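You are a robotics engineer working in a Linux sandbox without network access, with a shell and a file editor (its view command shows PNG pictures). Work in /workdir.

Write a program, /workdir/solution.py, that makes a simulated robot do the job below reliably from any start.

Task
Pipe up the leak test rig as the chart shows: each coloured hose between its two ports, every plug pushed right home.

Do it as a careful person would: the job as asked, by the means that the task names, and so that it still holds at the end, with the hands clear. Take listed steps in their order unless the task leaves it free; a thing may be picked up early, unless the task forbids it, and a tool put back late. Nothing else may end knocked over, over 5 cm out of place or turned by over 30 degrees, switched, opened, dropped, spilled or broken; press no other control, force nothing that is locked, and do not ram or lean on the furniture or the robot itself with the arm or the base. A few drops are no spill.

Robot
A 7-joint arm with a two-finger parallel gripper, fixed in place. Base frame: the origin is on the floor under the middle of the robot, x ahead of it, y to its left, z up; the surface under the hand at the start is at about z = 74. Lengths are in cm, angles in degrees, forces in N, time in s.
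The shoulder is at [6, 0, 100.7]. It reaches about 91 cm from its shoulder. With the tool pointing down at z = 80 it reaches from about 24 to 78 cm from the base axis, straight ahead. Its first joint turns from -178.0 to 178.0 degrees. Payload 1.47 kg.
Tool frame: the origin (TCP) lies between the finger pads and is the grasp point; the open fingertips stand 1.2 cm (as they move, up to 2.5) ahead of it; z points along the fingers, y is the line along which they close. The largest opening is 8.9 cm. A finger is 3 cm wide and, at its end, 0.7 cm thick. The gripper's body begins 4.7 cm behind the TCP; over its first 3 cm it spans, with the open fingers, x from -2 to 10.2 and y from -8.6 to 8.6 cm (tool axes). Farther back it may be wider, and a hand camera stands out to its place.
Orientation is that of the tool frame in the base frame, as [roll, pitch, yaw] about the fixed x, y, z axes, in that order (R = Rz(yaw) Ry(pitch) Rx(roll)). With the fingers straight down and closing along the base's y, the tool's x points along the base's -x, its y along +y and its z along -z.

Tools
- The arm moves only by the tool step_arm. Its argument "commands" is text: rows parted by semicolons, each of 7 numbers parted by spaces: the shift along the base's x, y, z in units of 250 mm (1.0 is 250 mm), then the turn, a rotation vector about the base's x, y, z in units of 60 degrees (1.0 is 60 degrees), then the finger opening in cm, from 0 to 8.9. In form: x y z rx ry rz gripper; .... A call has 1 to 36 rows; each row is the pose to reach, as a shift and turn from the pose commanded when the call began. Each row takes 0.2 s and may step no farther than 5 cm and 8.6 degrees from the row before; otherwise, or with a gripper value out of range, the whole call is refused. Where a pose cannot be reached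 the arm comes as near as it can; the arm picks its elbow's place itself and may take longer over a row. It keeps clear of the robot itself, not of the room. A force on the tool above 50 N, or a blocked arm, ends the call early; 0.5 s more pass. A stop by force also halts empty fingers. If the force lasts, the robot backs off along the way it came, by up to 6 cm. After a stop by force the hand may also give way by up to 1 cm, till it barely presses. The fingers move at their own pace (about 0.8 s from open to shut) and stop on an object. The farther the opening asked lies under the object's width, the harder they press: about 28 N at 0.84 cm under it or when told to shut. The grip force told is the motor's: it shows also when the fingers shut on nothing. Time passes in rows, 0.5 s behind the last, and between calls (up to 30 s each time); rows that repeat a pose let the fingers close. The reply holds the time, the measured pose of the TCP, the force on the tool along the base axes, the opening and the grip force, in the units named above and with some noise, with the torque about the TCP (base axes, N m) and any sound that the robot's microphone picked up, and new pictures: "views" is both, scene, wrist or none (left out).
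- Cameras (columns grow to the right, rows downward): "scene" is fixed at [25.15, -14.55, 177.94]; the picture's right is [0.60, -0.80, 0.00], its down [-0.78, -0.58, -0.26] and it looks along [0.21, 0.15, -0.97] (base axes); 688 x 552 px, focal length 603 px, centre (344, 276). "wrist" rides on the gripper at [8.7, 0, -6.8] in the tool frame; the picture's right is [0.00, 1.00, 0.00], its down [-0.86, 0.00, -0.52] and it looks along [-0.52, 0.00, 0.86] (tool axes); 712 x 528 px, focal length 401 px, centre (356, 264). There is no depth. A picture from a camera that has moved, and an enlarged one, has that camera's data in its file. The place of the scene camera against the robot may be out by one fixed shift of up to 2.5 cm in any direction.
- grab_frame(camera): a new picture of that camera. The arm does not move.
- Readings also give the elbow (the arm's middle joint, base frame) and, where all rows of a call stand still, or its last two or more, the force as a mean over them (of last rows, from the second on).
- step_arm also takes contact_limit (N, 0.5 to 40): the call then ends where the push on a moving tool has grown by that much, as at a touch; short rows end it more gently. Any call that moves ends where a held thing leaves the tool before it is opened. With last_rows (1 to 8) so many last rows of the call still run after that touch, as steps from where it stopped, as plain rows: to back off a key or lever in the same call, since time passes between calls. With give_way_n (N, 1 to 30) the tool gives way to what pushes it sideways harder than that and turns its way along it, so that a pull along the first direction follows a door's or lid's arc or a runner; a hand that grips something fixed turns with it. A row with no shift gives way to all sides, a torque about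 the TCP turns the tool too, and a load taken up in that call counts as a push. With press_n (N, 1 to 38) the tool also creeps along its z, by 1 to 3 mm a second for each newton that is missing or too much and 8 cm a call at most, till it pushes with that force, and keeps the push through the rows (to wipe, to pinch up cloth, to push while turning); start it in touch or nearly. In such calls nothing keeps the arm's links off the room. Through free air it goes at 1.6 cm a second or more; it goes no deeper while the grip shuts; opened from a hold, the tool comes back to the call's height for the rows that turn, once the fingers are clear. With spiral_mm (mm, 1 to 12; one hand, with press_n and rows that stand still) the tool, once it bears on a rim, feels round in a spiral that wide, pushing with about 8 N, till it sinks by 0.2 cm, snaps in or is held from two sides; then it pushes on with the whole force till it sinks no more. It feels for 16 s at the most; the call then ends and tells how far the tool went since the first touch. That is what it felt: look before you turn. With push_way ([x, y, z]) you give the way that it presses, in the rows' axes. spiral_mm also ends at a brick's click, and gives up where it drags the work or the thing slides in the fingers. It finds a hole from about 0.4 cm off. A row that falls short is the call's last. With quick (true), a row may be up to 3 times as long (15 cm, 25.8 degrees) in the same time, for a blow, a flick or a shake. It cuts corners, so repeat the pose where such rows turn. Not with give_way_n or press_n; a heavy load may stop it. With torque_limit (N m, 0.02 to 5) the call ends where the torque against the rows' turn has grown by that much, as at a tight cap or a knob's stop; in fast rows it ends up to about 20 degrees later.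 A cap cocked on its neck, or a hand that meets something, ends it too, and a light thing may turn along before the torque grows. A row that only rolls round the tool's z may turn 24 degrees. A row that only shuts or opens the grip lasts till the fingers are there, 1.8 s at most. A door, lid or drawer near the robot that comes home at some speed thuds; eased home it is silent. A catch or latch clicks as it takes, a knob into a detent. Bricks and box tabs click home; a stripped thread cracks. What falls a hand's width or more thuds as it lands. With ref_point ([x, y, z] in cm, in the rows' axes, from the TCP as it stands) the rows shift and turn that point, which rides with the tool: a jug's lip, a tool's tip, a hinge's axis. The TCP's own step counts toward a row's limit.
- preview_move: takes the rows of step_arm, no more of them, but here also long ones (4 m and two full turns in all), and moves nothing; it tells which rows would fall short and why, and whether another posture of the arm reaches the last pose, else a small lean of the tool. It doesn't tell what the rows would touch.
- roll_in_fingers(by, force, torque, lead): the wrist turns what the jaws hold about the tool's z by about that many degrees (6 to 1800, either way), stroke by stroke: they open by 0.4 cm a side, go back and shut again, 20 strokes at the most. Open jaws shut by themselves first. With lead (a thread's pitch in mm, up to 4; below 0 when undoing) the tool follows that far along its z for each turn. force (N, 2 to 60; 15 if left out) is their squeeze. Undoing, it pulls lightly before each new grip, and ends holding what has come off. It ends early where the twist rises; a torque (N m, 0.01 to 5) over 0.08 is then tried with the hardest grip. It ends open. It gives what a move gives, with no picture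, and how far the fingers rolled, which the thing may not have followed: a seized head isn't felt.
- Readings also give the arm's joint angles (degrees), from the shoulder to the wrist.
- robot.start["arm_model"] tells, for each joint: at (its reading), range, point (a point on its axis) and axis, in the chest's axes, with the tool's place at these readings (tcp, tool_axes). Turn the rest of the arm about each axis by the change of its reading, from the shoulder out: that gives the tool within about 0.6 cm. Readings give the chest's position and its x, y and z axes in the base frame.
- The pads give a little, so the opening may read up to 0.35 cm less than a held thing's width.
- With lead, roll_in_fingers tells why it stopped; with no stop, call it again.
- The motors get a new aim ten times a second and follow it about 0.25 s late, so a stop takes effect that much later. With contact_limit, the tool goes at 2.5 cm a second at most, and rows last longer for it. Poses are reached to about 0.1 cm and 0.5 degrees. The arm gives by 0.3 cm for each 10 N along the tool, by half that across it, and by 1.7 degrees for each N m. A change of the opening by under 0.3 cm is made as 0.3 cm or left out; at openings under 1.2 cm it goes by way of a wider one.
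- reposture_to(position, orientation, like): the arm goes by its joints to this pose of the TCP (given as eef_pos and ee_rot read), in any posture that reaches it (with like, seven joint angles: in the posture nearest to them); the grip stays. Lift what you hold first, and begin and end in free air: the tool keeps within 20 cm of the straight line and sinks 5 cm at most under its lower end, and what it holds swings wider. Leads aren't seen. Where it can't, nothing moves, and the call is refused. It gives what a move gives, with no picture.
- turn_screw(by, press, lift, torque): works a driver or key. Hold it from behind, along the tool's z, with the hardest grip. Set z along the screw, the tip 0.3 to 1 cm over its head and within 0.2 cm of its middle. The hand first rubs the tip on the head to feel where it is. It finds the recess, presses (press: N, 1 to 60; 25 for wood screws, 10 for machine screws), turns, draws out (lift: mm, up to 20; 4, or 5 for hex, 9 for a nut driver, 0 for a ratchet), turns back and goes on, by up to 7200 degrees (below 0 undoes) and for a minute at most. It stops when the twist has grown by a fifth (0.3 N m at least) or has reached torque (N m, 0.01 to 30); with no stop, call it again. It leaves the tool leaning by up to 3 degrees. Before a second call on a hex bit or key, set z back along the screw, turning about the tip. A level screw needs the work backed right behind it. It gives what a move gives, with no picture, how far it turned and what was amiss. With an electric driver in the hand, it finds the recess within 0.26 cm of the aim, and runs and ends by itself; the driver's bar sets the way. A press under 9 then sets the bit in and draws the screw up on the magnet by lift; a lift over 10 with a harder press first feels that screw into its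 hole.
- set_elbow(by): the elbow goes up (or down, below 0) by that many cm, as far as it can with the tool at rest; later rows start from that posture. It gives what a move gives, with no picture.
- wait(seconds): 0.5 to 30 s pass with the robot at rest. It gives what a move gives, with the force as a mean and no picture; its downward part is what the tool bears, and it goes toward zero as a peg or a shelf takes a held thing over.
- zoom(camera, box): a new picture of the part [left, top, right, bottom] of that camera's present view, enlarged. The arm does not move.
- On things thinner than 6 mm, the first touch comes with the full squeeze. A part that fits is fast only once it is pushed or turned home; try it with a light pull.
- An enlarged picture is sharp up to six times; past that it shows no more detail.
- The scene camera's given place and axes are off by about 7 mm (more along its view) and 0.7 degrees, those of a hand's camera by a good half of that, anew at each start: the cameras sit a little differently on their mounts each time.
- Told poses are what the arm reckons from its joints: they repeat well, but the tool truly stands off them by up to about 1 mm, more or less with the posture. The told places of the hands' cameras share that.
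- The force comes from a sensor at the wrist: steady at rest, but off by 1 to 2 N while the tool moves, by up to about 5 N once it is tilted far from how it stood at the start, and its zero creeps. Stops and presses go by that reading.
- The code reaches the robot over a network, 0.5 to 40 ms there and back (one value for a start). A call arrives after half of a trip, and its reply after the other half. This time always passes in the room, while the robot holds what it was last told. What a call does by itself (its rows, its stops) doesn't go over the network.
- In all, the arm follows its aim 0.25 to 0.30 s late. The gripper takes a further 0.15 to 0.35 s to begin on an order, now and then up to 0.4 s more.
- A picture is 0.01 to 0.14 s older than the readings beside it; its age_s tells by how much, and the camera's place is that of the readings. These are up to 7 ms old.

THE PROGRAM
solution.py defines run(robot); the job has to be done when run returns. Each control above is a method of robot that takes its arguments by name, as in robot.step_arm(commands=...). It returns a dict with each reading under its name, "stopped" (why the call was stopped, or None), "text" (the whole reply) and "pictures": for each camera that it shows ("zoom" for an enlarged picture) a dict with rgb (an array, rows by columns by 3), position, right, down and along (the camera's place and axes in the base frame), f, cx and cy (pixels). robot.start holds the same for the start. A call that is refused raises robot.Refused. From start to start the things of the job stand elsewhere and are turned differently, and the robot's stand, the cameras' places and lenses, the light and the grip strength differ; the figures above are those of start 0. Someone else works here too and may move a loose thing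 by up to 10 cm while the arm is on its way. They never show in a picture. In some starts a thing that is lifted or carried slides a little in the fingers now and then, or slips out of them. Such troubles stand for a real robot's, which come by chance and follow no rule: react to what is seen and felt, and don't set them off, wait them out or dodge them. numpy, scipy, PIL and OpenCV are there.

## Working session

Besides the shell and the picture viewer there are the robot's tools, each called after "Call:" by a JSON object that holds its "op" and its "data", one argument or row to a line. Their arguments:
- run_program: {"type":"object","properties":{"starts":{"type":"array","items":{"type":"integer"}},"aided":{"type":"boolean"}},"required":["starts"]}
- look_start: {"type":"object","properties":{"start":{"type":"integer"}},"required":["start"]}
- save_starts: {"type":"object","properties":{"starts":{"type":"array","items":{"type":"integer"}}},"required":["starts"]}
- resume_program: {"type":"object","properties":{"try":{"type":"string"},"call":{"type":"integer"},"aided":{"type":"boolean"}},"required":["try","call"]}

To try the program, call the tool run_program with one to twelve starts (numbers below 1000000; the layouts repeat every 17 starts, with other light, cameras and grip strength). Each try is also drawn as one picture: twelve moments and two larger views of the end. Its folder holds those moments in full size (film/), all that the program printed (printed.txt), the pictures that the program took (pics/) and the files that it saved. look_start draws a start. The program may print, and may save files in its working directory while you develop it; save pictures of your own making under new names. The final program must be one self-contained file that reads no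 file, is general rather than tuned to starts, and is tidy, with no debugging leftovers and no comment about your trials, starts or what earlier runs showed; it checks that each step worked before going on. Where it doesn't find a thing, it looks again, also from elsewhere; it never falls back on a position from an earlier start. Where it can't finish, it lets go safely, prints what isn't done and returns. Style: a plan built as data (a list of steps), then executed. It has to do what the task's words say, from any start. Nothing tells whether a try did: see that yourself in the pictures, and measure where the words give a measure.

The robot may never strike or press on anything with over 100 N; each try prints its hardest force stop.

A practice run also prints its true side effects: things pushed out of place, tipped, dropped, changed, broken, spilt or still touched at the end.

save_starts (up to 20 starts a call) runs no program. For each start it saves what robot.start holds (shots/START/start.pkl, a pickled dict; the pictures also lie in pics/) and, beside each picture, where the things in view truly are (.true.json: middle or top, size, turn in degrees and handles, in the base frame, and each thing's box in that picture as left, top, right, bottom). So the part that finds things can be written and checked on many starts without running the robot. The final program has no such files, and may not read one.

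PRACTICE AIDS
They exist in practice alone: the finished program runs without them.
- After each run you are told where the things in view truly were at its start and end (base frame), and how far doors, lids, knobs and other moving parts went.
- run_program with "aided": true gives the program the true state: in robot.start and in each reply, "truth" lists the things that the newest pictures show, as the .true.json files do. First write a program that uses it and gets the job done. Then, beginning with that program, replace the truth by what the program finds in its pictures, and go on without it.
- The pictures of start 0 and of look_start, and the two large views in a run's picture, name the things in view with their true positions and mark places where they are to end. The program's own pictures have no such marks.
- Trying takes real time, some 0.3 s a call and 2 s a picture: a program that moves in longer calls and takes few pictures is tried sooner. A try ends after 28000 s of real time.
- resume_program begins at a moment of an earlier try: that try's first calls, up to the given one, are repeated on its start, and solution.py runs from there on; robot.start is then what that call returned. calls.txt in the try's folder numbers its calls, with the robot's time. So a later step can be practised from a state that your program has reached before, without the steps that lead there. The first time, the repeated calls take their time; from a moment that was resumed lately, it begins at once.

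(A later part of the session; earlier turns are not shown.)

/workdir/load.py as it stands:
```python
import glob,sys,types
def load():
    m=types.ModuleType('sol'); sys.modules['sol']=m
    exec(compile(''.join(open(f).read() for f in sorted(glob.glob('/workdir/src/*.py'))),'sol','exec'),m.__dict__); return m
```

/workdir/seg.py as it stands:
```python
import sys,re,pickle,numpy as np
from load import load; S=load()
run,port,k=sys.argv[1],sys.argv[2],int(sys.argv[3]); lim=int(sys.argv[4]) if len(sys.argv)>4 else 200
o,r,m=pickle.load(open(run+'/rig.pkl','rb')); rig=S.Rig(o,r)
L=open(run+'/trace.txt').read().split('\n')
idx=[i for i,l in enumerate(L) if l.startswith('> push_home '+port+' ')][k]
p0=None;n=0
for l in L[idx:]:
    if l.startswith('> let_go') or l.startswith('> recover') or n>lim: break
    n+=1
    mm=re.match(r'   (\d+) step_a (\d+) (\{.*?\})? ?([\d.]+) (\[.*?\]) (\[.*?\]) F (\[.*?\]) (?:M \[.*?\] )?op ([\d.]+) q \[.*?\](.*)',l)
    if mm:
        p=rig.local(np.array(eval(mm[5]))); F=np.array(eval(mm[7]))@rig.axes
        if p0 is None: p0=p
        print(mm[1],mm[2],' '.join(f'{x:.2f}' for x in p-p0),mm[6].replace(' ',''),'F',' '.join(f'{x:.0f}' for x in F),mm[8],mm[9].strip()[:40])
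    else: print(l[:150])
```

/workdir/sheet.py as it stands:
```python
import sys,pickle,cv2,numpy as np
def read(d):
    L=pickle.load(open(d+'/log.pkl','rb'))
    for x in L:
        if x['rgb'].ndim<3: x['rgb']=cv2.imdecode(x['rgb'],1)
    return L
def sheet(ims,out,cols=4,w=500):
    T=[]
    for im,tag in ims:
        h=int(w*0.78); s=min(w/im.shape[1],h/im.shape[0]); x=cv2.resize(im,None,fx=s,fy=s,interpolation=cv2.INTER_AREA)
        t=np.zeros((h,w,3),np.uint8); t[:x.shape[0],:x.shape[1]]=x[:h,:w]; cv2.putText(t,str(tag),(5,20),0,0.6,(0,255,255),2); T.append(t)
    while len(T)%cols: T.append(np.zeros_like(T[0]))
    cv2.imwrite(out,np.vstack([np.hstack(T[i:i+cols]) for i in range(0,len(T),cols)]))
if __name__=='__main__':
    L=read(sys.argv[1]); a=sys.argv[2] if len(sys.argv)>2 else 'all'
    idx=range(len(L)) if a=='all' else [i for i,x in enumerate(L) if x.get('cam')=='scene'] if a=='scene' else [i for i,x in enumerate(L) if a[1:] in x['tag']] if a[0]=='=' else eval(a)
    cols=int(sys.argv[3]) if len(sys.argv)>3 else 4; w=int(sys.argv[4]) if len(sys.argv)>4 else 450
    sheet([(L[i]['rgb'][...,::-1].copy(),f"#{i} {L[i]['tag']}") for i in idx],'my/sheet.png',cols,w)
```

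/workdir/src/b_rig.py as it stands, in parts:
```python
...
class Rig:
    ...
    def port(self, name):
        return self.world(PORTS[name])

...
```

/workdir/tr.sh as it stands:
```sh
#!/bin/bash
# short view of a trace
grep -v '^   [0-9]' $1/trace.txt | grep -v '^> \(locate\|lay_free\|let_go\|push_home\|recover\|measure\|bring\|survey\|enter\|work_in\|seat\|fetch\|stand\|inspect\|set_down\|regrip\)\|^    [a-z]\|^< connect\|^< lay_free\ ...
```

```bash
cd /workdir; cp -r src my/src_029; ./tr.sh runs/029_start6 700 | grep '^A:\|^B:\|^SENSE'; echo; ./tr.sh runs/029_start11 600 | grep '^A:'; echo;  ./tr.sh runs/029_start2 700 | grep '^IN:\|^C:'
```

```text
A:; red [-0.5 -33.2 -1.7] az-64 dip49 s0.79; > haul_in OPEN ; ! haul_in the hanging hose was missed; ! fetch the hanging hose was missed
A:; red [-0.9 -32.7 -0.8] az-57 dip42 s0.78; > haul_in OPEN ; ! haul_in the hanging hose was missed; ! fetch the hanging hose was missed
A:; red [-0.9 -33.1 -1.2] az-55 dip40 s0.73; > haul_in OPEN ; ! haul_in the hanging hose was missed; ! fetch the hanging hose was missed
A:; > unplug red OPEN 20 ; lean 200; [-0.45 -0.03 2.74] ang35.3 y-0.003 s0.71 err[0.03 -0.03 -0.00] T6; enter 1.48S n10; seat 1.53 w0.88 F21 n7
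A:; red [2.9 -16.2 1.2] az-93 dip24 s0.99; pick a42 r-10 k0 cost2.3; f0.1/1.00; f0.0/1.00; lean -20; [-0.16 -0.02 2.83] ang48.2 y-0.020 s0.68 err[-0.05 -0.04 -0.02] T8; enter 1.39S n10; seat 1.58 w0.92 F17 n7
B:; yellow [-1.5 -15.9 0.9] az6 dip6 s0.99; pick a30 r0 k12 op2.3 cost9.3; f0.0/1.00; f0.1/1.00; ! pick the plug slipped out; ! fetch the plug slipped out
B:; yellow [0.9 -14.1 1.5] az17 dip9 s0.93; pick a42 r0 k0 cost6.5; f0.1/1.00; ! pick the plug is no longer where it was seen; ! fetch the plug is no longer where it was seen
B:; yellow [1.2 -14.1 1.7] az14 dip1 s1.00; pick a90 r10 k0 sh1.0 cost2.3; f0.0/1.00; f0.0/1.00; < set_down [5 -18 1] az4; [-0.99 0.08 1.70] ang34.9 y0.087 s0.65 err[-0.14 -0.10 0.09] T89; ! regrip the plug slipped out; ! fetch the plug slipped out
B:; > unplug yellow SHUT 0 ; lean 180; [-0.58 -0.05 2.81] ang31.3 y-0.001 s0.65 err[0.02 -0.06 0.02] T1; enter 1.41S n10; seat 1.58 w0.92 F16 n6
B:; yellow [-11.7 -15.6 1.5] az-94 dip25 s0.98; pick a75 r20 k0 sh1.0 cost1.8; f0.1/1.00; f0.0/1.00; < set_down [-19 -18 1] az-24; [-0.88 -0.14 2.24] ang35.4 y-0.267 s0.65 err[0.01 -0.20 0.13] T90; < regrip True w1.48; [-0.72 0.00 2.43] ang40.0 y-0.013 s0.65 err[0.04 0.00 -0.01] T1; enter 0.93 n32; seat 1.53 w0.92 F26 n11
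SENSE:; green [-37.4 -10.7 0.8] az-94 dip-0 s0.99 | green [-33.2 -11.0 0.8] az-94 dip-0 s0.99; pick a75 r0 k0 cost3.3; f0.0/1.00; f0.0/0.97; < set_down [-39 -20 1] az-75; < regrip False w1.48; green [-40.7 -19.6 0.9] az-85 dip6 s0.88 | green [-38.7 -18.7 0.8] az-55 dip-1 s0.85; pick a90 r0 k0 op1.6 sh2.9 cost5.1; f0.0/0.86; f0.1/0.86; < set_down [-36 -23 1] az-90; < regrip False w0.59; green [-38.0 -22.6 0.9] az-118 dip5 s0.87 | green [-36.0 -22.9 0.8] az-90 dip-3 s0.86; pick a90 r0 k0 op1.6 sh2.9 cost5.0; f0.0/0.86; f0.1/0.89; < set_down [-33 -26 1] az-90; < regrip False w0.59; ! fetch the plug does not lie fit for a grasp
SENSE:; green [-32.9 -26.0 0.8] az-90 dip-2 s0.85 | green [-35.0 -25.7 0.9] az-116 dip8 s0.82; pick a90 r0 k0 op1.6 sh2.9 cost5.0; f0.0/0.86; f0.1/0.87; < set_down [-27 -23 1] az-105; < regrip False w0.59; green [-29.8 -21.3 0.9] az-131 dip7 s0.85 | green [-27.9 -22.1 0.8] az-105 dip-1 s0.83; pick a90 r0 k0 op1.6 sh2.9 cost5.1; f0.0/0.87; f0.0/0.80; < set_down [-33 -26 1] az-90; < regrip False w0.59; green [-32.9 -26.0 0.8] az-90 dip-3 s0.85 | green [-35.0 -25.7 1.0] az-115 dip9 s0.84; pick a90 r0 k0 op1.6 sh2.9 cost5.0; f0.0/0.87; f0.0/0.88; < set_down [-27 -23 1] az-105; < regrip False w0.59; ! fetch the plug does not lie fit for a grasp
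SENSE:; green [-29.8 -21.3 1.1] az-131 dip11 s0.83 | green [-27.8 -21.8 0.8] az-103 dip-1 s0.83; pick a30 r32 k-6 cost6.0; f0.0/0.84; f0.0/0.85; side None; ! pick something is under the fingers; ! fetch something is under the fingers
SENSE:; green [-29.8 -21.3 1.0] az-129 dip10 s0.85; pick a30 r10 k0 cost7.5; f0.0/0.86; f0.0/0.85; ! pick something is under the fingers; ! fetch something is under the fingers
SENSE:; green [-29.8 -21.2 0.9] az-129 dip5 s0.87 | green [-27.9 -22.0 0.8] az-104 dip-1 s0.84; pick a90 r0 k0 op1.6 sh2.9 cost5.2; f0.0/0.86; f0.0/0.88; < set_down [-33 -26 1] az-135; < regrip False w0.59; green [-32.8 -26.0 0.8] az-135 dip5 s0.87 | green [-30.9 -26.7 0.8] az-107 dip0 s0.82; pick a90 r0 k0 op1.6 sh2.9 cost5.2; f0.0/0.86; f0.0/0.87; < set_down [-36 -23 1] az-150; < regrip False w0.59; green [-35.9 -23.0 0.8] az-150 dip4 s1.00 | green [-32.9 -25.4 0.8] az-113 dip-1 s1.00; pick a30 r10 k0 cost4.5; f0.0/0.94; f0.0/0.92; lean 200; [-0.71 -0.01 2.83] ang32.7 y-0.005 s0.72 err[-0.05 -0.09 -0.07] T2; enter 1.47S n10; seat 1.52 w0.92 F16 n6

A:; red [-1.1 -33.1 -1.8] az-56 dip49 s0.88; pick a30 r30 k0 cost1.1; f0.0/0.53; ! pick the plug is no longer where it was seen; ! fetch the plug is no longer where it was seen
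A:; red [-1.2 -33.1 -1.7] az-56 dip48 s0.95; > haul_in OPEN ; ! haul_in the hanging hose was missed; ! fetch the hanging hose was missed
A:; red [-0.3 -33.3 -1.6] az-61 dip45 s0.93; > haul_in OPEN ; ! haul_in the hanging hose was missed; ! fetch the hanging hose was missed
A:; > unplug red OPEN -20 ; lean 160; [-0.43 0.00 2.79] ang33.7 y0.005 s0.60 err[0.03 0.05 -0.05] T3; enter 1.46S n11; seat 1.41 w0.92 F17 n6
A:; red [-2.8 -16.5 1.1] az-119 dip20 s0.99; pick a42 r-32 k0 cost2.2; f0.1/1.00; f0.1/1.00; lean 180; [-0.28 0.01 2.97] ang45.4 y0.011 s0.73 err[0.01 0.02 -0.13] T4; enter 1.38S n11; seat 1.54 w0.92 F20 n8

IN:; blue [-9.6 -21.6 0.8] az-72 dip-0 s1.00; pick a105 r0 k0 cost2.0; ! pick the arm cannot get there; ! fetch the arm cannot get there
IN:; blue [-9.6 -21.6 0.8] az-72 dip0 s1.00; pick a120 r-10 k-12 cost3.6; f0.0/0.96; f0.1/0.96; < set_down [-10 -22 1] az-42; [-0.60 0.13 2.11] ang43.5 y0.208 s0.68 err[-0.09 -0.09 0.15] T99; < regrip False w1.51; blue [-11.2 -20.5 0.8] az-82 dip0 s1.00; pick a90 r0 k12 cost1.8; f0.0/1.00; f0.1/1.00; < set_down [-3 -26 1] az-45; [-0.21 0.12 2.09] ang47.2 y0.217 s0.68 err[-0.03 -0.06 0.10] T103; < regrip True w1.49; lean -20; [-0.50 0.01 2.36] ang42.9 y0.007 s0.79 err[-0.04 -0.03 -0.01] T2; enter 0.93 n13; seat 1.49 w0.91 F20 n12
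C:; green [11.9 -17.7 2.3] az-95 dip86 s0.81; pick a30 r15 k0 cost3.0; f0.0/1.00; f0.1/1.00; [-0.41 -0.02 2.63] ang34.4 y0.001 s0.76 err[0.00 0.06 -0.07] T4; enter 1.47S n22; seat 1.52 w0.91 F18 n9
```

```bash
cd /workdir; ./tr.sh runs/029_start18 1100 | grep '^FILL:\|^D:\|^SENSE\|^A:'; echo; ./tr.sh runs/029_start14 500 | grep '^C:'; grep -h '  lift' runs/029_start2/trace.txt runs/029_start18/trace.txt | cut -c1-80; grep -h 'REFUSED\|above 50\|force on the tool was\|exceeded' runs/029*/trace.txt | cut -c1-200 | sort | uniq -c
```

```text
A:; red [-5.0 -21.6 0.8] az-118 dip18 s0.97; pick a30 r-20 k-6 cost2.7; f0.2/1.00; f0.5/0.97; ! pick the fingers did not shut on the plug alone; ! fetch the fingers did not shut on the plug alone
A:; red [-9.4 -18.6 0.9] az-142 dip19 s1.00; pick a30 r0 k-6 cost3.4; f0.0/1.00; f0.1/1.00; [-0.92 -0.20 2.70] ang44.9 y-0.170 s0.65 err[0.13 -0.27 0.15] T19; [-0.99 -0.14 2.65] ang45.1 y-0.054 s0.66 err[0.18 -0.35 0.11] T7; enter 0.83 n68; seat 1.72 w0.87 F27 n12
SENSE:; green [-33.2 -16.6 0.8] az-115 dip-0 s0.98 | green [-29.9 -18.1 0.8] az-114 dip-0 s0.97; pick a36 r0 k0 cost4.2; f0.1/0.96; f0.1/0.97; [-0.34 -0.13 2.75] ang37.3 y-0.014 s0.72 err[-0.04 -0.20 0.02] T2; enter 1.67S n11; seat 1.49 w0.85 F19 n7
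FILL:; white [35.2 -18.3 1.2] az-100 dip3 s1.00 | white [31.1 -17.6 1.1] az-100 dip3 s1.00; pick a42 r10 k0 cost3.5; f0.0/1.00; f0.1/1.00; lean 200; [-0.37 -0.16 3.06] ang27.4 y-0.071 s0.42 err[-0.31 -0.07 0.21] T5; [-0.06 -0.21 2.67] ang68.1 y0.005 s0.62 err[-0.44 -0.07 0.16] T36; [-0.21 -0.10 2.15] ang70.6 y-0.084 s0.58 err[-0.31 -0.12 0.38] T36; [-0.41 -0.10 2.11] ang74.7 y-0.082 s0.57 err[-0.27 -0.12 0.35] T38; [-0.54 -0.10 2.18] ang74.9 y-0.085 s0.60 err[-0.28 -0.25 0.40] T41; ! enter the plug does not find the bore; < set_down [18 -20 1] az105
FILL:; white [17.9 -20.1 0.9] az88 dip18 s1.00; pick a30 r10 k0 cost1.3; ! pick the arm cannot get there; ! fetch the arm cannot get there
FILL:; white [17.9 -20.1 0.6] az88 dip16 s0.95; pick a30 r-10 k0 cost3.0; f0.0/1.00; f0.0/1.00; lean 200; [-0.56 -0.18 2.70] ang34.6 y0.011 s0.54 err[-0.21 -0.43 0.06] T1; enter 1.02 n32; seat 1.64 w0.92 F20 n10
D:; white [12.2 -15.4 1.2] az-132 dip35 s0.86; pick a42 r-45 k0 cost6.8; f0.1/0.94; f0.1/0.94; ! pick something is under the fingers; ! fetch something is under the fingers
D:; white [12.1 -15.7 1.6] az-132 dip36 s0.87; pick a42 r-20 k0 cost5.7; f0.1/0.87; f0.1/0.89; lean -20; [-0.16 -0.04 3.09] ang46.1 y0.053 s0.57 err[0.04 -0.52 0.22] T8; enter 0.95 n13; seat 1.55 w0.92 F25 n11; > check_ports ; 

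C:; green [18.1 -11.4 2.0] az-81 dip42 s0.89; pick a36 r-45 k0 cost7.2; f0.1/1.00; f0.1/1.00; side 1.0; ! pick something is under the fingers; ! fetch something is under the fingers
C:; green [18.1 -11.3 1.9] az-81 dip42 s0.83; pick a36 r-45 k0 cost9.5; f0.0/1.00; f0.1/0.99; side 1.0; ! pick something is under the fingers; ! fetch something is under the fingers
C:; green [18.1 -11.3 2.0] az-80 dip41 s0.86; pick a42 r-30 k-12 op2.3 cost12.3; f0.0/1.00; f0.0/1.00; side 1.0; ! pick something is under the fingers; ! fetch something is under the fingers
C:; > unplug green SENSE -20 ; lean 160; [-0.29 0.00 2.68] ang34.4 y0.004 s0.71 err[0.06 0.10 -0.09] T4; enter 1.46S n11; seat 1.50 w0.93 F14 n7
C:; green [8.8 -16.1 1.4] az169 dip15 s0.91; pick a30 r-10 k0 op2.3 cost6.0; f0.1/0.98; f0.5/0.94; ! pick the fingers did not shut on the plug alone; ! fetch the fingers did not shut on the plug alone
C:; green [7.2 -16.0 0.9] az171 dip11 s0.90; pick a30 r-10 k0 cost6.8; f0.0/0.98; f0.6/0.97; side None; [-0.98 -0.02 2.87] ang41.5 y-0.019 s0.68 err[-0.05 -0.07 -0.19] T13; enter 1.18 n12; seat 1.68 w0.93 F22 n10
  lift blue [-0.00 1.85] ('[-0.02 -0.07 0.08]', 1)
  lift blue [0.10 2.07] ('[-0.00 -0.04 0.08]', 0)
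  lift red [0.10 1.95] ('[-0.06 -0.03 0.08]', 1)
  lift red [0.20 2.21] ('[-0.09 -0.04 0.08]', 1)
  lift yellow [0.10 2.10] ('[-0.04 -0.09 0.08]', 0)
  lift yellow [0.10 2.06] ('[-0.09 0.00 0.08]', 0)
  lift green [0.20 2.02] ('[-0.03 -0.06 0.18]', 0)
  lift green [0.20 2.13] ('[-0.06 -0.06 0.08]', 1)
  lift white [0.10 1.76] ('[-0.06 -0.02 0.08]', 0)
  lift white [-0.00 1.97] ('[0.02 -0.04 0.08]', 1)
  lift blue [-0.10 1.82] ('[0.05 0.22 -0.18]', 1)
  lift blue [-0.10 1.67] ('[0.04 0.22 -0.18]', 0)
  lift red [-0.00 1.81] ('[0.04 0.22 -0.18]', 1)
  lift red [-0.20 1.37] ('[0.04 0.22 -0.18]', 1)
  lift yellow [-0.00 1.82] ('[0.04 0.22 -0.18]', 1)
  lift yellow [-0.10 1.97] ('[0.04 0.22 -0.18]', 1)
  lift green [-0.00 1.73] ('[0.04 0.22 -0.18]', 0)
  lift green [0.20 1.87] ('[0.03 0.32 -0.08]', 2)
  lift white [0.40 1.64] ('[0.04 0.22 -0.18]', 1)
  lift white [-0.10 1.55] ('[0.04 0.22 -0.18]', 1)
     21    REFUSED reposture_to it found no way there; nothing moved
```

```bash
cd /workdir; python - <<'E'
import pickle,glob,numpy as np,re
from load import load; S=load()
from collections import Counter
for r in sorted(glob.glob('runs/02[4-9]_*')):
    try: L=pickle.load(open(r+'/log.pkl','rb')); o,ri,m=pickle.load(open(r+'/rig.pkl','rb'))
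    except Exception: continue
    rig=S.Rig(o,ri); H={}
    for l in L:
        for t in l['truth'] or []:
            if 'plug' in t['name']:
                for p in S.PORTS:
                    d=np.array(t['centre'])-rig.port(p)
                    if np.linalg.norm(d[:2])<.5 and d[2]<1.5 and t['tilt']<8: H.setdefault(p,[]).append((round(t['centre'][2]-74-S.PORTS[p][2]-.9,1),t['tilt']))
    odd={p:Counter(v).most_common(4) for p,v in H.items() if any(z!=0 for z,_ in v[-3:])}
    s=[l for l in open(r+'/trace.txt') if l.startswith('< survey')][0]
    print(r[5:],'z%.2f'%(o[2]-74),re.search('mount.*',s).group(0),sum('survey' in l['tag'] for l in L),odd)
E
```

```text
024_start12 z-0.03 mount[-0.20 0.09 0.80][-0.06 0.04 -0.04] 7 {}
024_start22 z0.03 mount[-0.39 0.05 -0.69][0.43 -0.76 -0.10] 7 {}
024_start7 z-0.02 mount[0.03 0.09 -0.58][0.16 -0.02 0.26] 6 {}
024_start9 z-0.02 mount[0.32 -0.17 1.45][-0.27 0.18 0.34] 8 {}
025_start0 z0.03 mount[0.10 -0.50 -0.15][-0.08 0.11 0.03] 7 {}
025_start10 z-0.02 mount[-0.07 -0.08 -0.03][0.21 0.26 -0.02] 6 {}
025_start15 z-0.06 mount[-0.10 0.09 -0.31][-0.32 0.22 -0.30] 8 {}
025_start16 z-0.06 mount[0.07 0.22 0.90][0.02 0.05 -0.12] 7 {}
025_start3 z-0.01 mount[0.22 0.16 0.73][-0.22 0.03 -0.54] 8 {}
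025_start4 z-0.01 mount[0.21 0.30 -0.19][0.64 -0.43 0.04] 7 {}
025_start6 z-0.04 mount[-0.21 0.21 0.40][-0.06 0.32 0.43] 6 {'SHUT': [((0.0, 2), 20), ((0.4, 4), 2), ((0.4, 3), 1)]}
025_start8 z-0.07 mount[0.35 -0.22 0.18][0.25 -0.03 -0.01] 7 {}
026_start0 z0.03 mount[0.11 -0.49 -0.16][-0.06 0.09 -0.01] 7 {}
026_start15 z-0.07 mount[-0.11 0.11 -0.27][-0.29 0.28 -0.11] 8 {}
026_start6 z-0.04 mount[-0.20 0.20 0.41][-0.06 0.33 0.47] 6 {}
026_start8 z-0.02 mount[0.26 -0.18 0.13][0.35 0.13 -0.18] 7 {'IN': [((0.5, 2), 1)]}
027_start0 z0.03 mount[0.08 -0.49 -0.15][-0.06 0.16 0.07] 7 {}
027_start1 z0.02 mount[-0.04 -0.21 0.67][-0.35 0.08 -0.11] 6 {}
027_start6 z-0.04 mount[-0.21 0.21 0.41][-0.06 0.31 0.42] 6 {}
027_start8 z-0.09 mount[0.40 -0.22 0.21][0.27 -0.06 0.38] 7 {}
029_start11 z-0.15 mount[0.21 0.33 0.10][-0.07 0.18 -0.36] 7 {}
029_start13 z-0.02 mount[-0.26 -0.04 -0.32][-0.05 -0.09 -0.13] 7 {}
029_start14 z-0.18 mount[0.24 0.08 -0.05][0.06 0.40 0.31] 10 {}
029_start18 z0.18 mount[-0.11 -0.16 -0.15][-0.01 0.26 -0.07] 6 {'SENSE': [((0.0, 1), 20), ((0.1, 2), 16), ((0.1, 1), 11), ((0.0, 3), 2)]}
029_start2 z-0.08 mount[0.26 0.25 0.75][-0.15 0.06 0.33] 7 {'C': [((0.1, 1), 14), ((0.1, 0), 6)]}
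029_start5 z-0.06 mount[0.02 0.24 -0.31][-0.19 -0.01 0.04] 7 {}
029_start6 z-0.05 mount[-0.20 0.21 0.42][-0.05 0.31 0.45] 6 {}
029_start8 z-0.05 mount[0.27 -0.14 0.16][0.43 0.10 0.07] 7 {}
```

```bash
cd /workdir; python - <<'E'
import pickle,glob,numpy as np,re
from load import load; S=load()
for r,p in (('runs/029_start18','SENSE'),('runs/029_start2','C'),('runs/029_start18','OPEN')):
    L=pickle.load(open(r+'/log.pkl','rb')); o,ri,m=pickle.load(open(r+'/rig.pkl','rb')); rig=S.Rig(o,ri); last=None
    print(r,p)
    for l in L:
        for t in l['truth'] or []:
            d=np.array(t['centre'])-rig.port(p)
            if 'plug' in t['name'] and np.linalg.norm(d[:2])<.6 and d[2]<1.6:
                k=(t['centre'],t['tilt'],t['yaw'])
                if k!=last: print('  ',l['tag'],k)
                last=k
E
python seg.py runs/029_start2 C 0 30 | cut -c1-150 | tail -22
```

```text
runs/029_start18 SENSE
   541 /connect ([45.7, -27.2, 79.2], 1, 5.0)
   651 measure_hold ([45.7, -27.2, 79.2], 1, 4.0)
   680 measure_hold ([45.7, -27.2, 79.2], 1, 2.0)
   714 measure_hold ([45.7, -27.2, 79.2], 2, 1.0)
   773 measure_hold ([45.8, -27.1, 79.2], 3, -5.0)
   829 FAIL push_home ([45.8, -27.2, 79.2], 3, -7.0)
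   840 locate ([45.7, -27.2, 79.3], 1, -9.0)
   919 /connect ([45.7, -27.1, 79.3], 2, -9.0)
runs/029_start2 C
   465 /connect ([58.5, 41.2, 79.7], 1, 147.0)
   542 /bring ([58.5, 41.2, 79.7], 0, 147.0)
runs/029_start18 OPEN
   225 /connect ([45.6, -10.4, 79.2], 2, -148.0)
   240 FAIL pick ([45.7, -10.4, 79.2], 1, -149.0)
   293 measure_hold ([45.7, -10.4, 79.2], 2, -151.0)
   352 /connect ([45.7, -10.4, 79.2], 1, -151.0)
   427 /connect ([45.7, -10.4, 79.2], 1, -155.0)
433 1 0.14 -0.04 -0.47 [-180,34,-45] F -2 -0 0 1.49 
434 1 0.13 -0.06 0.48 [-180,34,-45] F -2 -0 0 1.49 
435 2 -0.22 0.08 -0.30 [-180,34,-45] F -1 -0 0 1.49 
436 1 -0.19 0.05 -0.45 [-180,34,-45] F -1 -1 2 1.49 
437 1 -0.18 0.03 -0.46 [-180,34,-45] F -1 -1 6 1.49 
438 1 -0.19 0.05 -0.45 [-180,34,-45] F -1 -0 1 1.49 
439 1 -0.13 0.05 0.56 [-180,34,-45] F -2 -0 0 1.49 
440 2 0.16 -0.11 -0.23 [-180,34,-45] F -1 -0 0 1.49 
441 1 0.13 -0.10 -0.58 [-180,34,-45] F -1 -0 0 1.49 
442 1 0.22 -0.08 -0.76 [-180,34,-45] F -0 -0 3 1.49 
443 1 0.21 -0.09 -0.82 [-180,34,-45] F -0 -0 5 1.49 
444 1 0.24 -0.11 -1.22 [-179,35,-45] F -1 1 5 1.49 
445 1 0.25 -0.12 -1.29 [-179,35,-44] F -1 1 9 1.49 
446 1 0.25 -0.11 -1.38 [-179,35,-44] F -2 -1 14 1.49 
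447 1 0.23 -0.07 -1.42 [-180,34,-44] F -0 -0 16 1.49 
448 1 0.22 -0.06 -1.47 [-180,34,-45] F -0 1 18 1.49 
449 1 0.19 -0.06 -1.90 [180,34,-45] F -1 2 14 1.49 {'heard': 'snap'}
< enter sunk 1.47S n22
> seat -45.009189362157834 
450 1 0.19 -0.02 -1.90 [179,34,-45] F -1 -1 9 1.49 
451 1 0.18 0.00 -1.89 [179,34,-46] F -3 0 1 1.49 
452 1 0.30 -0.11 -1.84 [178,34,-46] F -2 -0 1 2.09 
```

```bash
cd /workdir; python seg.py runs/029_start2 C 0 60 | cut -c1-150 | tail -18; grep -n "stopped\|50\b" runs/029_start2/trace.txt | grep -v "changed b" | grep -i "stopped" | cut -c1-330; grep -B3 -A3 "! pick the arm" runs/029_start2/trace.txt runs/029_start18/trace.txt | cut -c1-210 | sed 's/runs.029_//; s/trace.txt//'
```

```text
446 1 0.25 -0.11 -1.38 [-179,35,-44] F -2 -1 14 1.49 
447 1 0.23 -0.07 -1.42 [-180,34,-44] F -0 -0 16 1.49 
448 1 0.22 -0.06 -1.47 [-180,34,-45] F -0 1 18 1.49 
449 1 0.19 -0.06 -1.90 [180,34,-45] F -1 2 14 1.49 {'heard': 'snap'}
< enter sunk 1.47S n22
> seat -45.009189362157834 
450 1 0.19 -0.02 -1.90 [179,34,-45] F -1 -1 9 1.49 
451 1 0.18 0.00 -1.89 [179,34,-46] F -3 0 1 1.49 
452 1 0.30 -0.11 -1.84 [178,34,-46] F -2 -0 1 2.09 
453 4 0.23 -0.04 -0.17 [180,30,-45] F -1 -0 0 2.09 
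454 1 0.23 -0.03 -0.18 [-180,30,-45] F -1 -0 0 0.91 
455 1 0.24 -0.01 -0.19 [-180,30,-45] F -2 -2 4 0.91 
456 1 0.25 -0.05 -0.19 [-180,30,-45] F -1 -1 9 0.91 
457 1 0.25 -0.06 -0.20 [-179,30,-45] F -1 -3 14 0.91 
458 1 0.23 -0.06 -0.19 [-180,30,-45] F -1 -1 18 0.91 
< seat 1.52 w0.91 F18 n9
459 1 0.22 -0.06 -0.18 [180,30,-45] F -0 -0 11 0.91 
460 1 0.22 -0.05 -0.18 [180,29,-46] F -2 0 4 0.91 
492:   333 step_a 1  433.9 [56.32, 43.41, 81.52] [178, 34, -46] F [-1.4, 0.0, 1.5] M [-0.09, -0.26, -0.05] op 1.49 q [24, 59, 12, 57, 23, 76, 69] stopped in row 1: the force on the tool passed its limit at 50 N (the readings are from after the stop); the commanded pose is now the measured one {'heard': 'snap', 'stopped in row 1'
start2/-   REFUSED reposture_to it found no way there; nothing moved
start2/-   66 repost 1  89.8 [13.3, 44.91, 127.72] [-152, -36, -54] F [0.6, 0.2, -0.8] M [0.0, -0.04, -0.01] op 8.88 q [106, 14, -1, 58, -47, 121, 128]  
start2/-   REFUSED reposture_to it found no way there; nothing moved
start2/:! pick the arm cannot get there
start2/-   67 pic#17 zoom scene
start2/-! fetch the arm cannot get there
start2/-> recover AIR 
--
start18/-   REFUSED reposture_to it found no way there; nothing moved
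start18/-   846 repost 1  945.6 [36.82, -29.18, 128.01] [125, -39, 58] F [-0.2, 0.3, -0.4] M [-0.04, -0.05, -0.03] op 8.88 q [-64, -36, 0, 124, 58, 62, -116]  
start18/-   REFUSED reposture_to it found no way there; nothing moved
start18/:! pick the arm cannot get there
start18/-   847 pic#95 zoom scene
start18/-! fetch the arm cannot get there
start18/-> recover None 
```

```bash
cd /workdir; sed -n 486,496p runs/029_start2/trace.txt | cut -c1-170; grep -B9 "! pick the arm" runs/029_start2/trace.txt runs/029_start18/trace.txt | cut -c1-190 | sed 's/runs.029_//; s/trace.txt//; s/F \[.*op/op/'; grep -h -B1 -A1 REFUSED runs/029*/trace.txt | grep -o ' q \[[^]]*\]\|REFUSED' | tr '\n' ' ' | fold -w 220 | head -12
```

```text
   327 step_a 1  428.9 [56.35, 43.41, 82.4] [179, 34, -46] F [-0.6, -0.3, 6.1] M [-0.02, -0.08, -0.05] op 1.49 q [24, 58, 12, 57, 23, 76, 68]  
   328 step_a 1  429.7 [56.34, 43.39, 82.04] [179, 34, -45] F [0.1, 1.7, 5.5] M [0.03, -0.1, -0.07] op 1.49 q [23, 58, 13, 58, 23, 76, 68]  
   329 step_a 1  430.5 [56.36, 43.41, 81.98] [179, 34, -45] F [-1.4, -0.9, 10.8] M [-0.01, 0.02, -0.01] op 1.49 q [23, 58, 13, 58, 23, 76, 68]  
   330 step_a 1  431.3 [56.35, 43.35, 81.9] [179, 35, -45] F [-1.6, -0.4, 14.5] M [0.08, 0.07, -0.03] op 1.49 q [23, 58, 13, 58, 23, 75, 68]  
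   331 step_a 1  432.1 [56.35, 43.4, 81.87] [179, 34, -46] F [-0.3, 0.4, 16.8] M [0.12, 0.09, -0.04] op 1.49 q [24, 59, 12, 57, 23, 76, 68]  
   332 step_a 1  432.8 [56.35, 43.42, 81.84] [179, 34, -46] F [-0.4, 0.7, 18.1] M [0.2, 0.12, -0.07] op 1.49 q [24, 59, 12, 57, 23, 76, 68]  
   333 step_a 1  433.9 [56.32, 43.41, 81.52] [178, 34, -46] F [-1.4, 0.0, 1.5] M [-0.09, -0.26, -0.05] op 1.49 q [24, 59, 12, 57, 23, 76, 69] stopped in row 1: the force 
< enter sunk 1.44S n12
> seat -45.009189362157834 
   334 step_a 1  435.0 [56.32, 43.42, 81.54] [178, 34, -46] F [-1.0, 0.8, 1.1] M [-0.11, -0.14, -0.03] op 2.09 q [24, 59, 12, 57, 23, 76, 68]  
   335 step_a 4  436.4 [56.26, 43.46, 83.15] [180, 30, -45] F [-1.4, 0.6, 0.1] M [-0.1, -0.16, -0.05] op 2.09 q [25, 55, 11, 61, 21, 73, 70]  
start2/-   63 repost 1  85.3 [11.01, 52.6, 100.28] [-180, -66, -31] op 8.88 q [106, 47, -2, 59, -47, 121, 128]  
start2/-   64 pic#16 grab_frame wrist
start2/-< locate blue [-9.6 -21.6 0.8] az-72 dip-0 s1.00 err[-0.03 0.01 -0.13] yaw-1 tilt90/90
start2/-> pick angle105 roll0 skew0 op3.0 sh0.0 cost2.0 [-9.6 -21.6 0.8]
start2/-   REFUSED reposture_to it found no way there; nothing moved
start2/-   65 repost 1  88.8 [12.06, 49.11, 119.17] [-158, -47, -50] op 8.88 q [106, 25, -2, 59, -47, 120, 128]  
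start2/-   REFUSED reposture_to it found no way there; nothing moved
start2/-   66 repost 1  89.8 [13.3, 44.91, 127.72] [-152, -36, -54] op 8.88 q [106, 14, -1, 58, -47, 121, 128]  
start2/-   REFUSED reposture_to it found no way there; nothing moved
start2/:! pick the arm cannot get there
--
start18/-   843 pic#94 grab_frame wrist
start18/-< locate white [17.9 -20.1 0.9] az88 dip18 s1.00 err[-0.06 -0.25 0.04] yaw-59 tilt72/72
start18/-> pick angle30 roll10 skew0 op3.0 sh0.0 cost1.3 [17.9 -20.1 0.9]
start18/-   844 repost 1  941.9 [28.63, -31.4, 132.5] [157, -11, 87] op 8.88 q [-73, -1, 0, 61, 29, 119, -142]  
start18/-   REFUSED reposture_to it found no way there; nothing moved
start18/-   845 repost 1  943.7 [37.01, -29.13, 131.46] [132, -25, 70] op 8.88 q [-67, -25, 0, 102, 48, 81, -125]  
start18/-   REFUSED reposture_to it found no way there; nothing moved
start18/-   846 repost 1  945.6 [36.82, -29.18, 128.01] [125, -39, 58] op 8.88 q [-64, -36, 0, 124, 58, 62, -116]  
start18/-   REFUSED reposture_to it found no way there; nothing moved
start18/:! pick the arm cannot get there
REFUSED  q [111, 6, -3, 125, -51, 42, 81] REFUSED  q [114, 1, -2, 135, -73, 38, 105] REFUSED REFUSED REFUSED REFUSED  q [100, 18, 1, 103, -11, 55, 66] REFUSED  q [84, -25, 5, 143, -17, 84, 118] REFUSED  q [97, -14, 6, 13
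7, -22, 90, 135] REFUSED  q [52, -9, 1, 121, 3, 104, -10]  q [-73, -1, 0, 61, 29, 119, -142] REFUSED  q [-67, -25, 0, 102, 48, 81, -125] REFUSED  q [-64, -36, 0, 124, 58, 62, -116] REFUSED REFUSED REFUSED REFUSED  q [-78
, 76, 6, 30, 35, 132, -138] REFUSED  q [106, 25, -2, 59, -47, 120, 128] REFUSED  q [106, 14, -1, 58, -47, 121, 128] REFUSED REFUSED  q [-48, -28, -1, 136, 21, 60, -5] REFUSED  q [-62, -39, 0, 142, 31, 58, -36] REFUSED  q
 [-79, -22, -3, 137, 48, 67, -103] 
```

```bash
cd /workdir; python - <<'E'
import sheet,cv2
ims=[]
for r,keys in (('029_start6',['FAIL haul_in']),('029_start11',['FAIL haul_in','FAIL pick']),('029_start14',['FAIL pick']),('029_start18',['FAIL push_home'])):
    L=sheet.read('runs/'+r)
    for k in keys:
        i=[i for i,l in enumerate(L) if k in l['tag']][0]
        ims+=[(L[j]['rgb'][...,::-1].copy(),f"{r[9:]} #{j} {L[j]['tag']}") for j in (i-1,i)]
L=sheet.read('runs/029_start6'); i=[i for i,l in enumerate(L) if '/regrip' in l['tag']]
ims+=[(L[j]['rgb'][...,::-1].copy(),f"6 #{j} {L[j]['tag']}") for j in (i[0]-1,i[2]-1)]
sheet.sheet(ims,'my/sheet.png',4,450)
E
```

```text
(no output)
```

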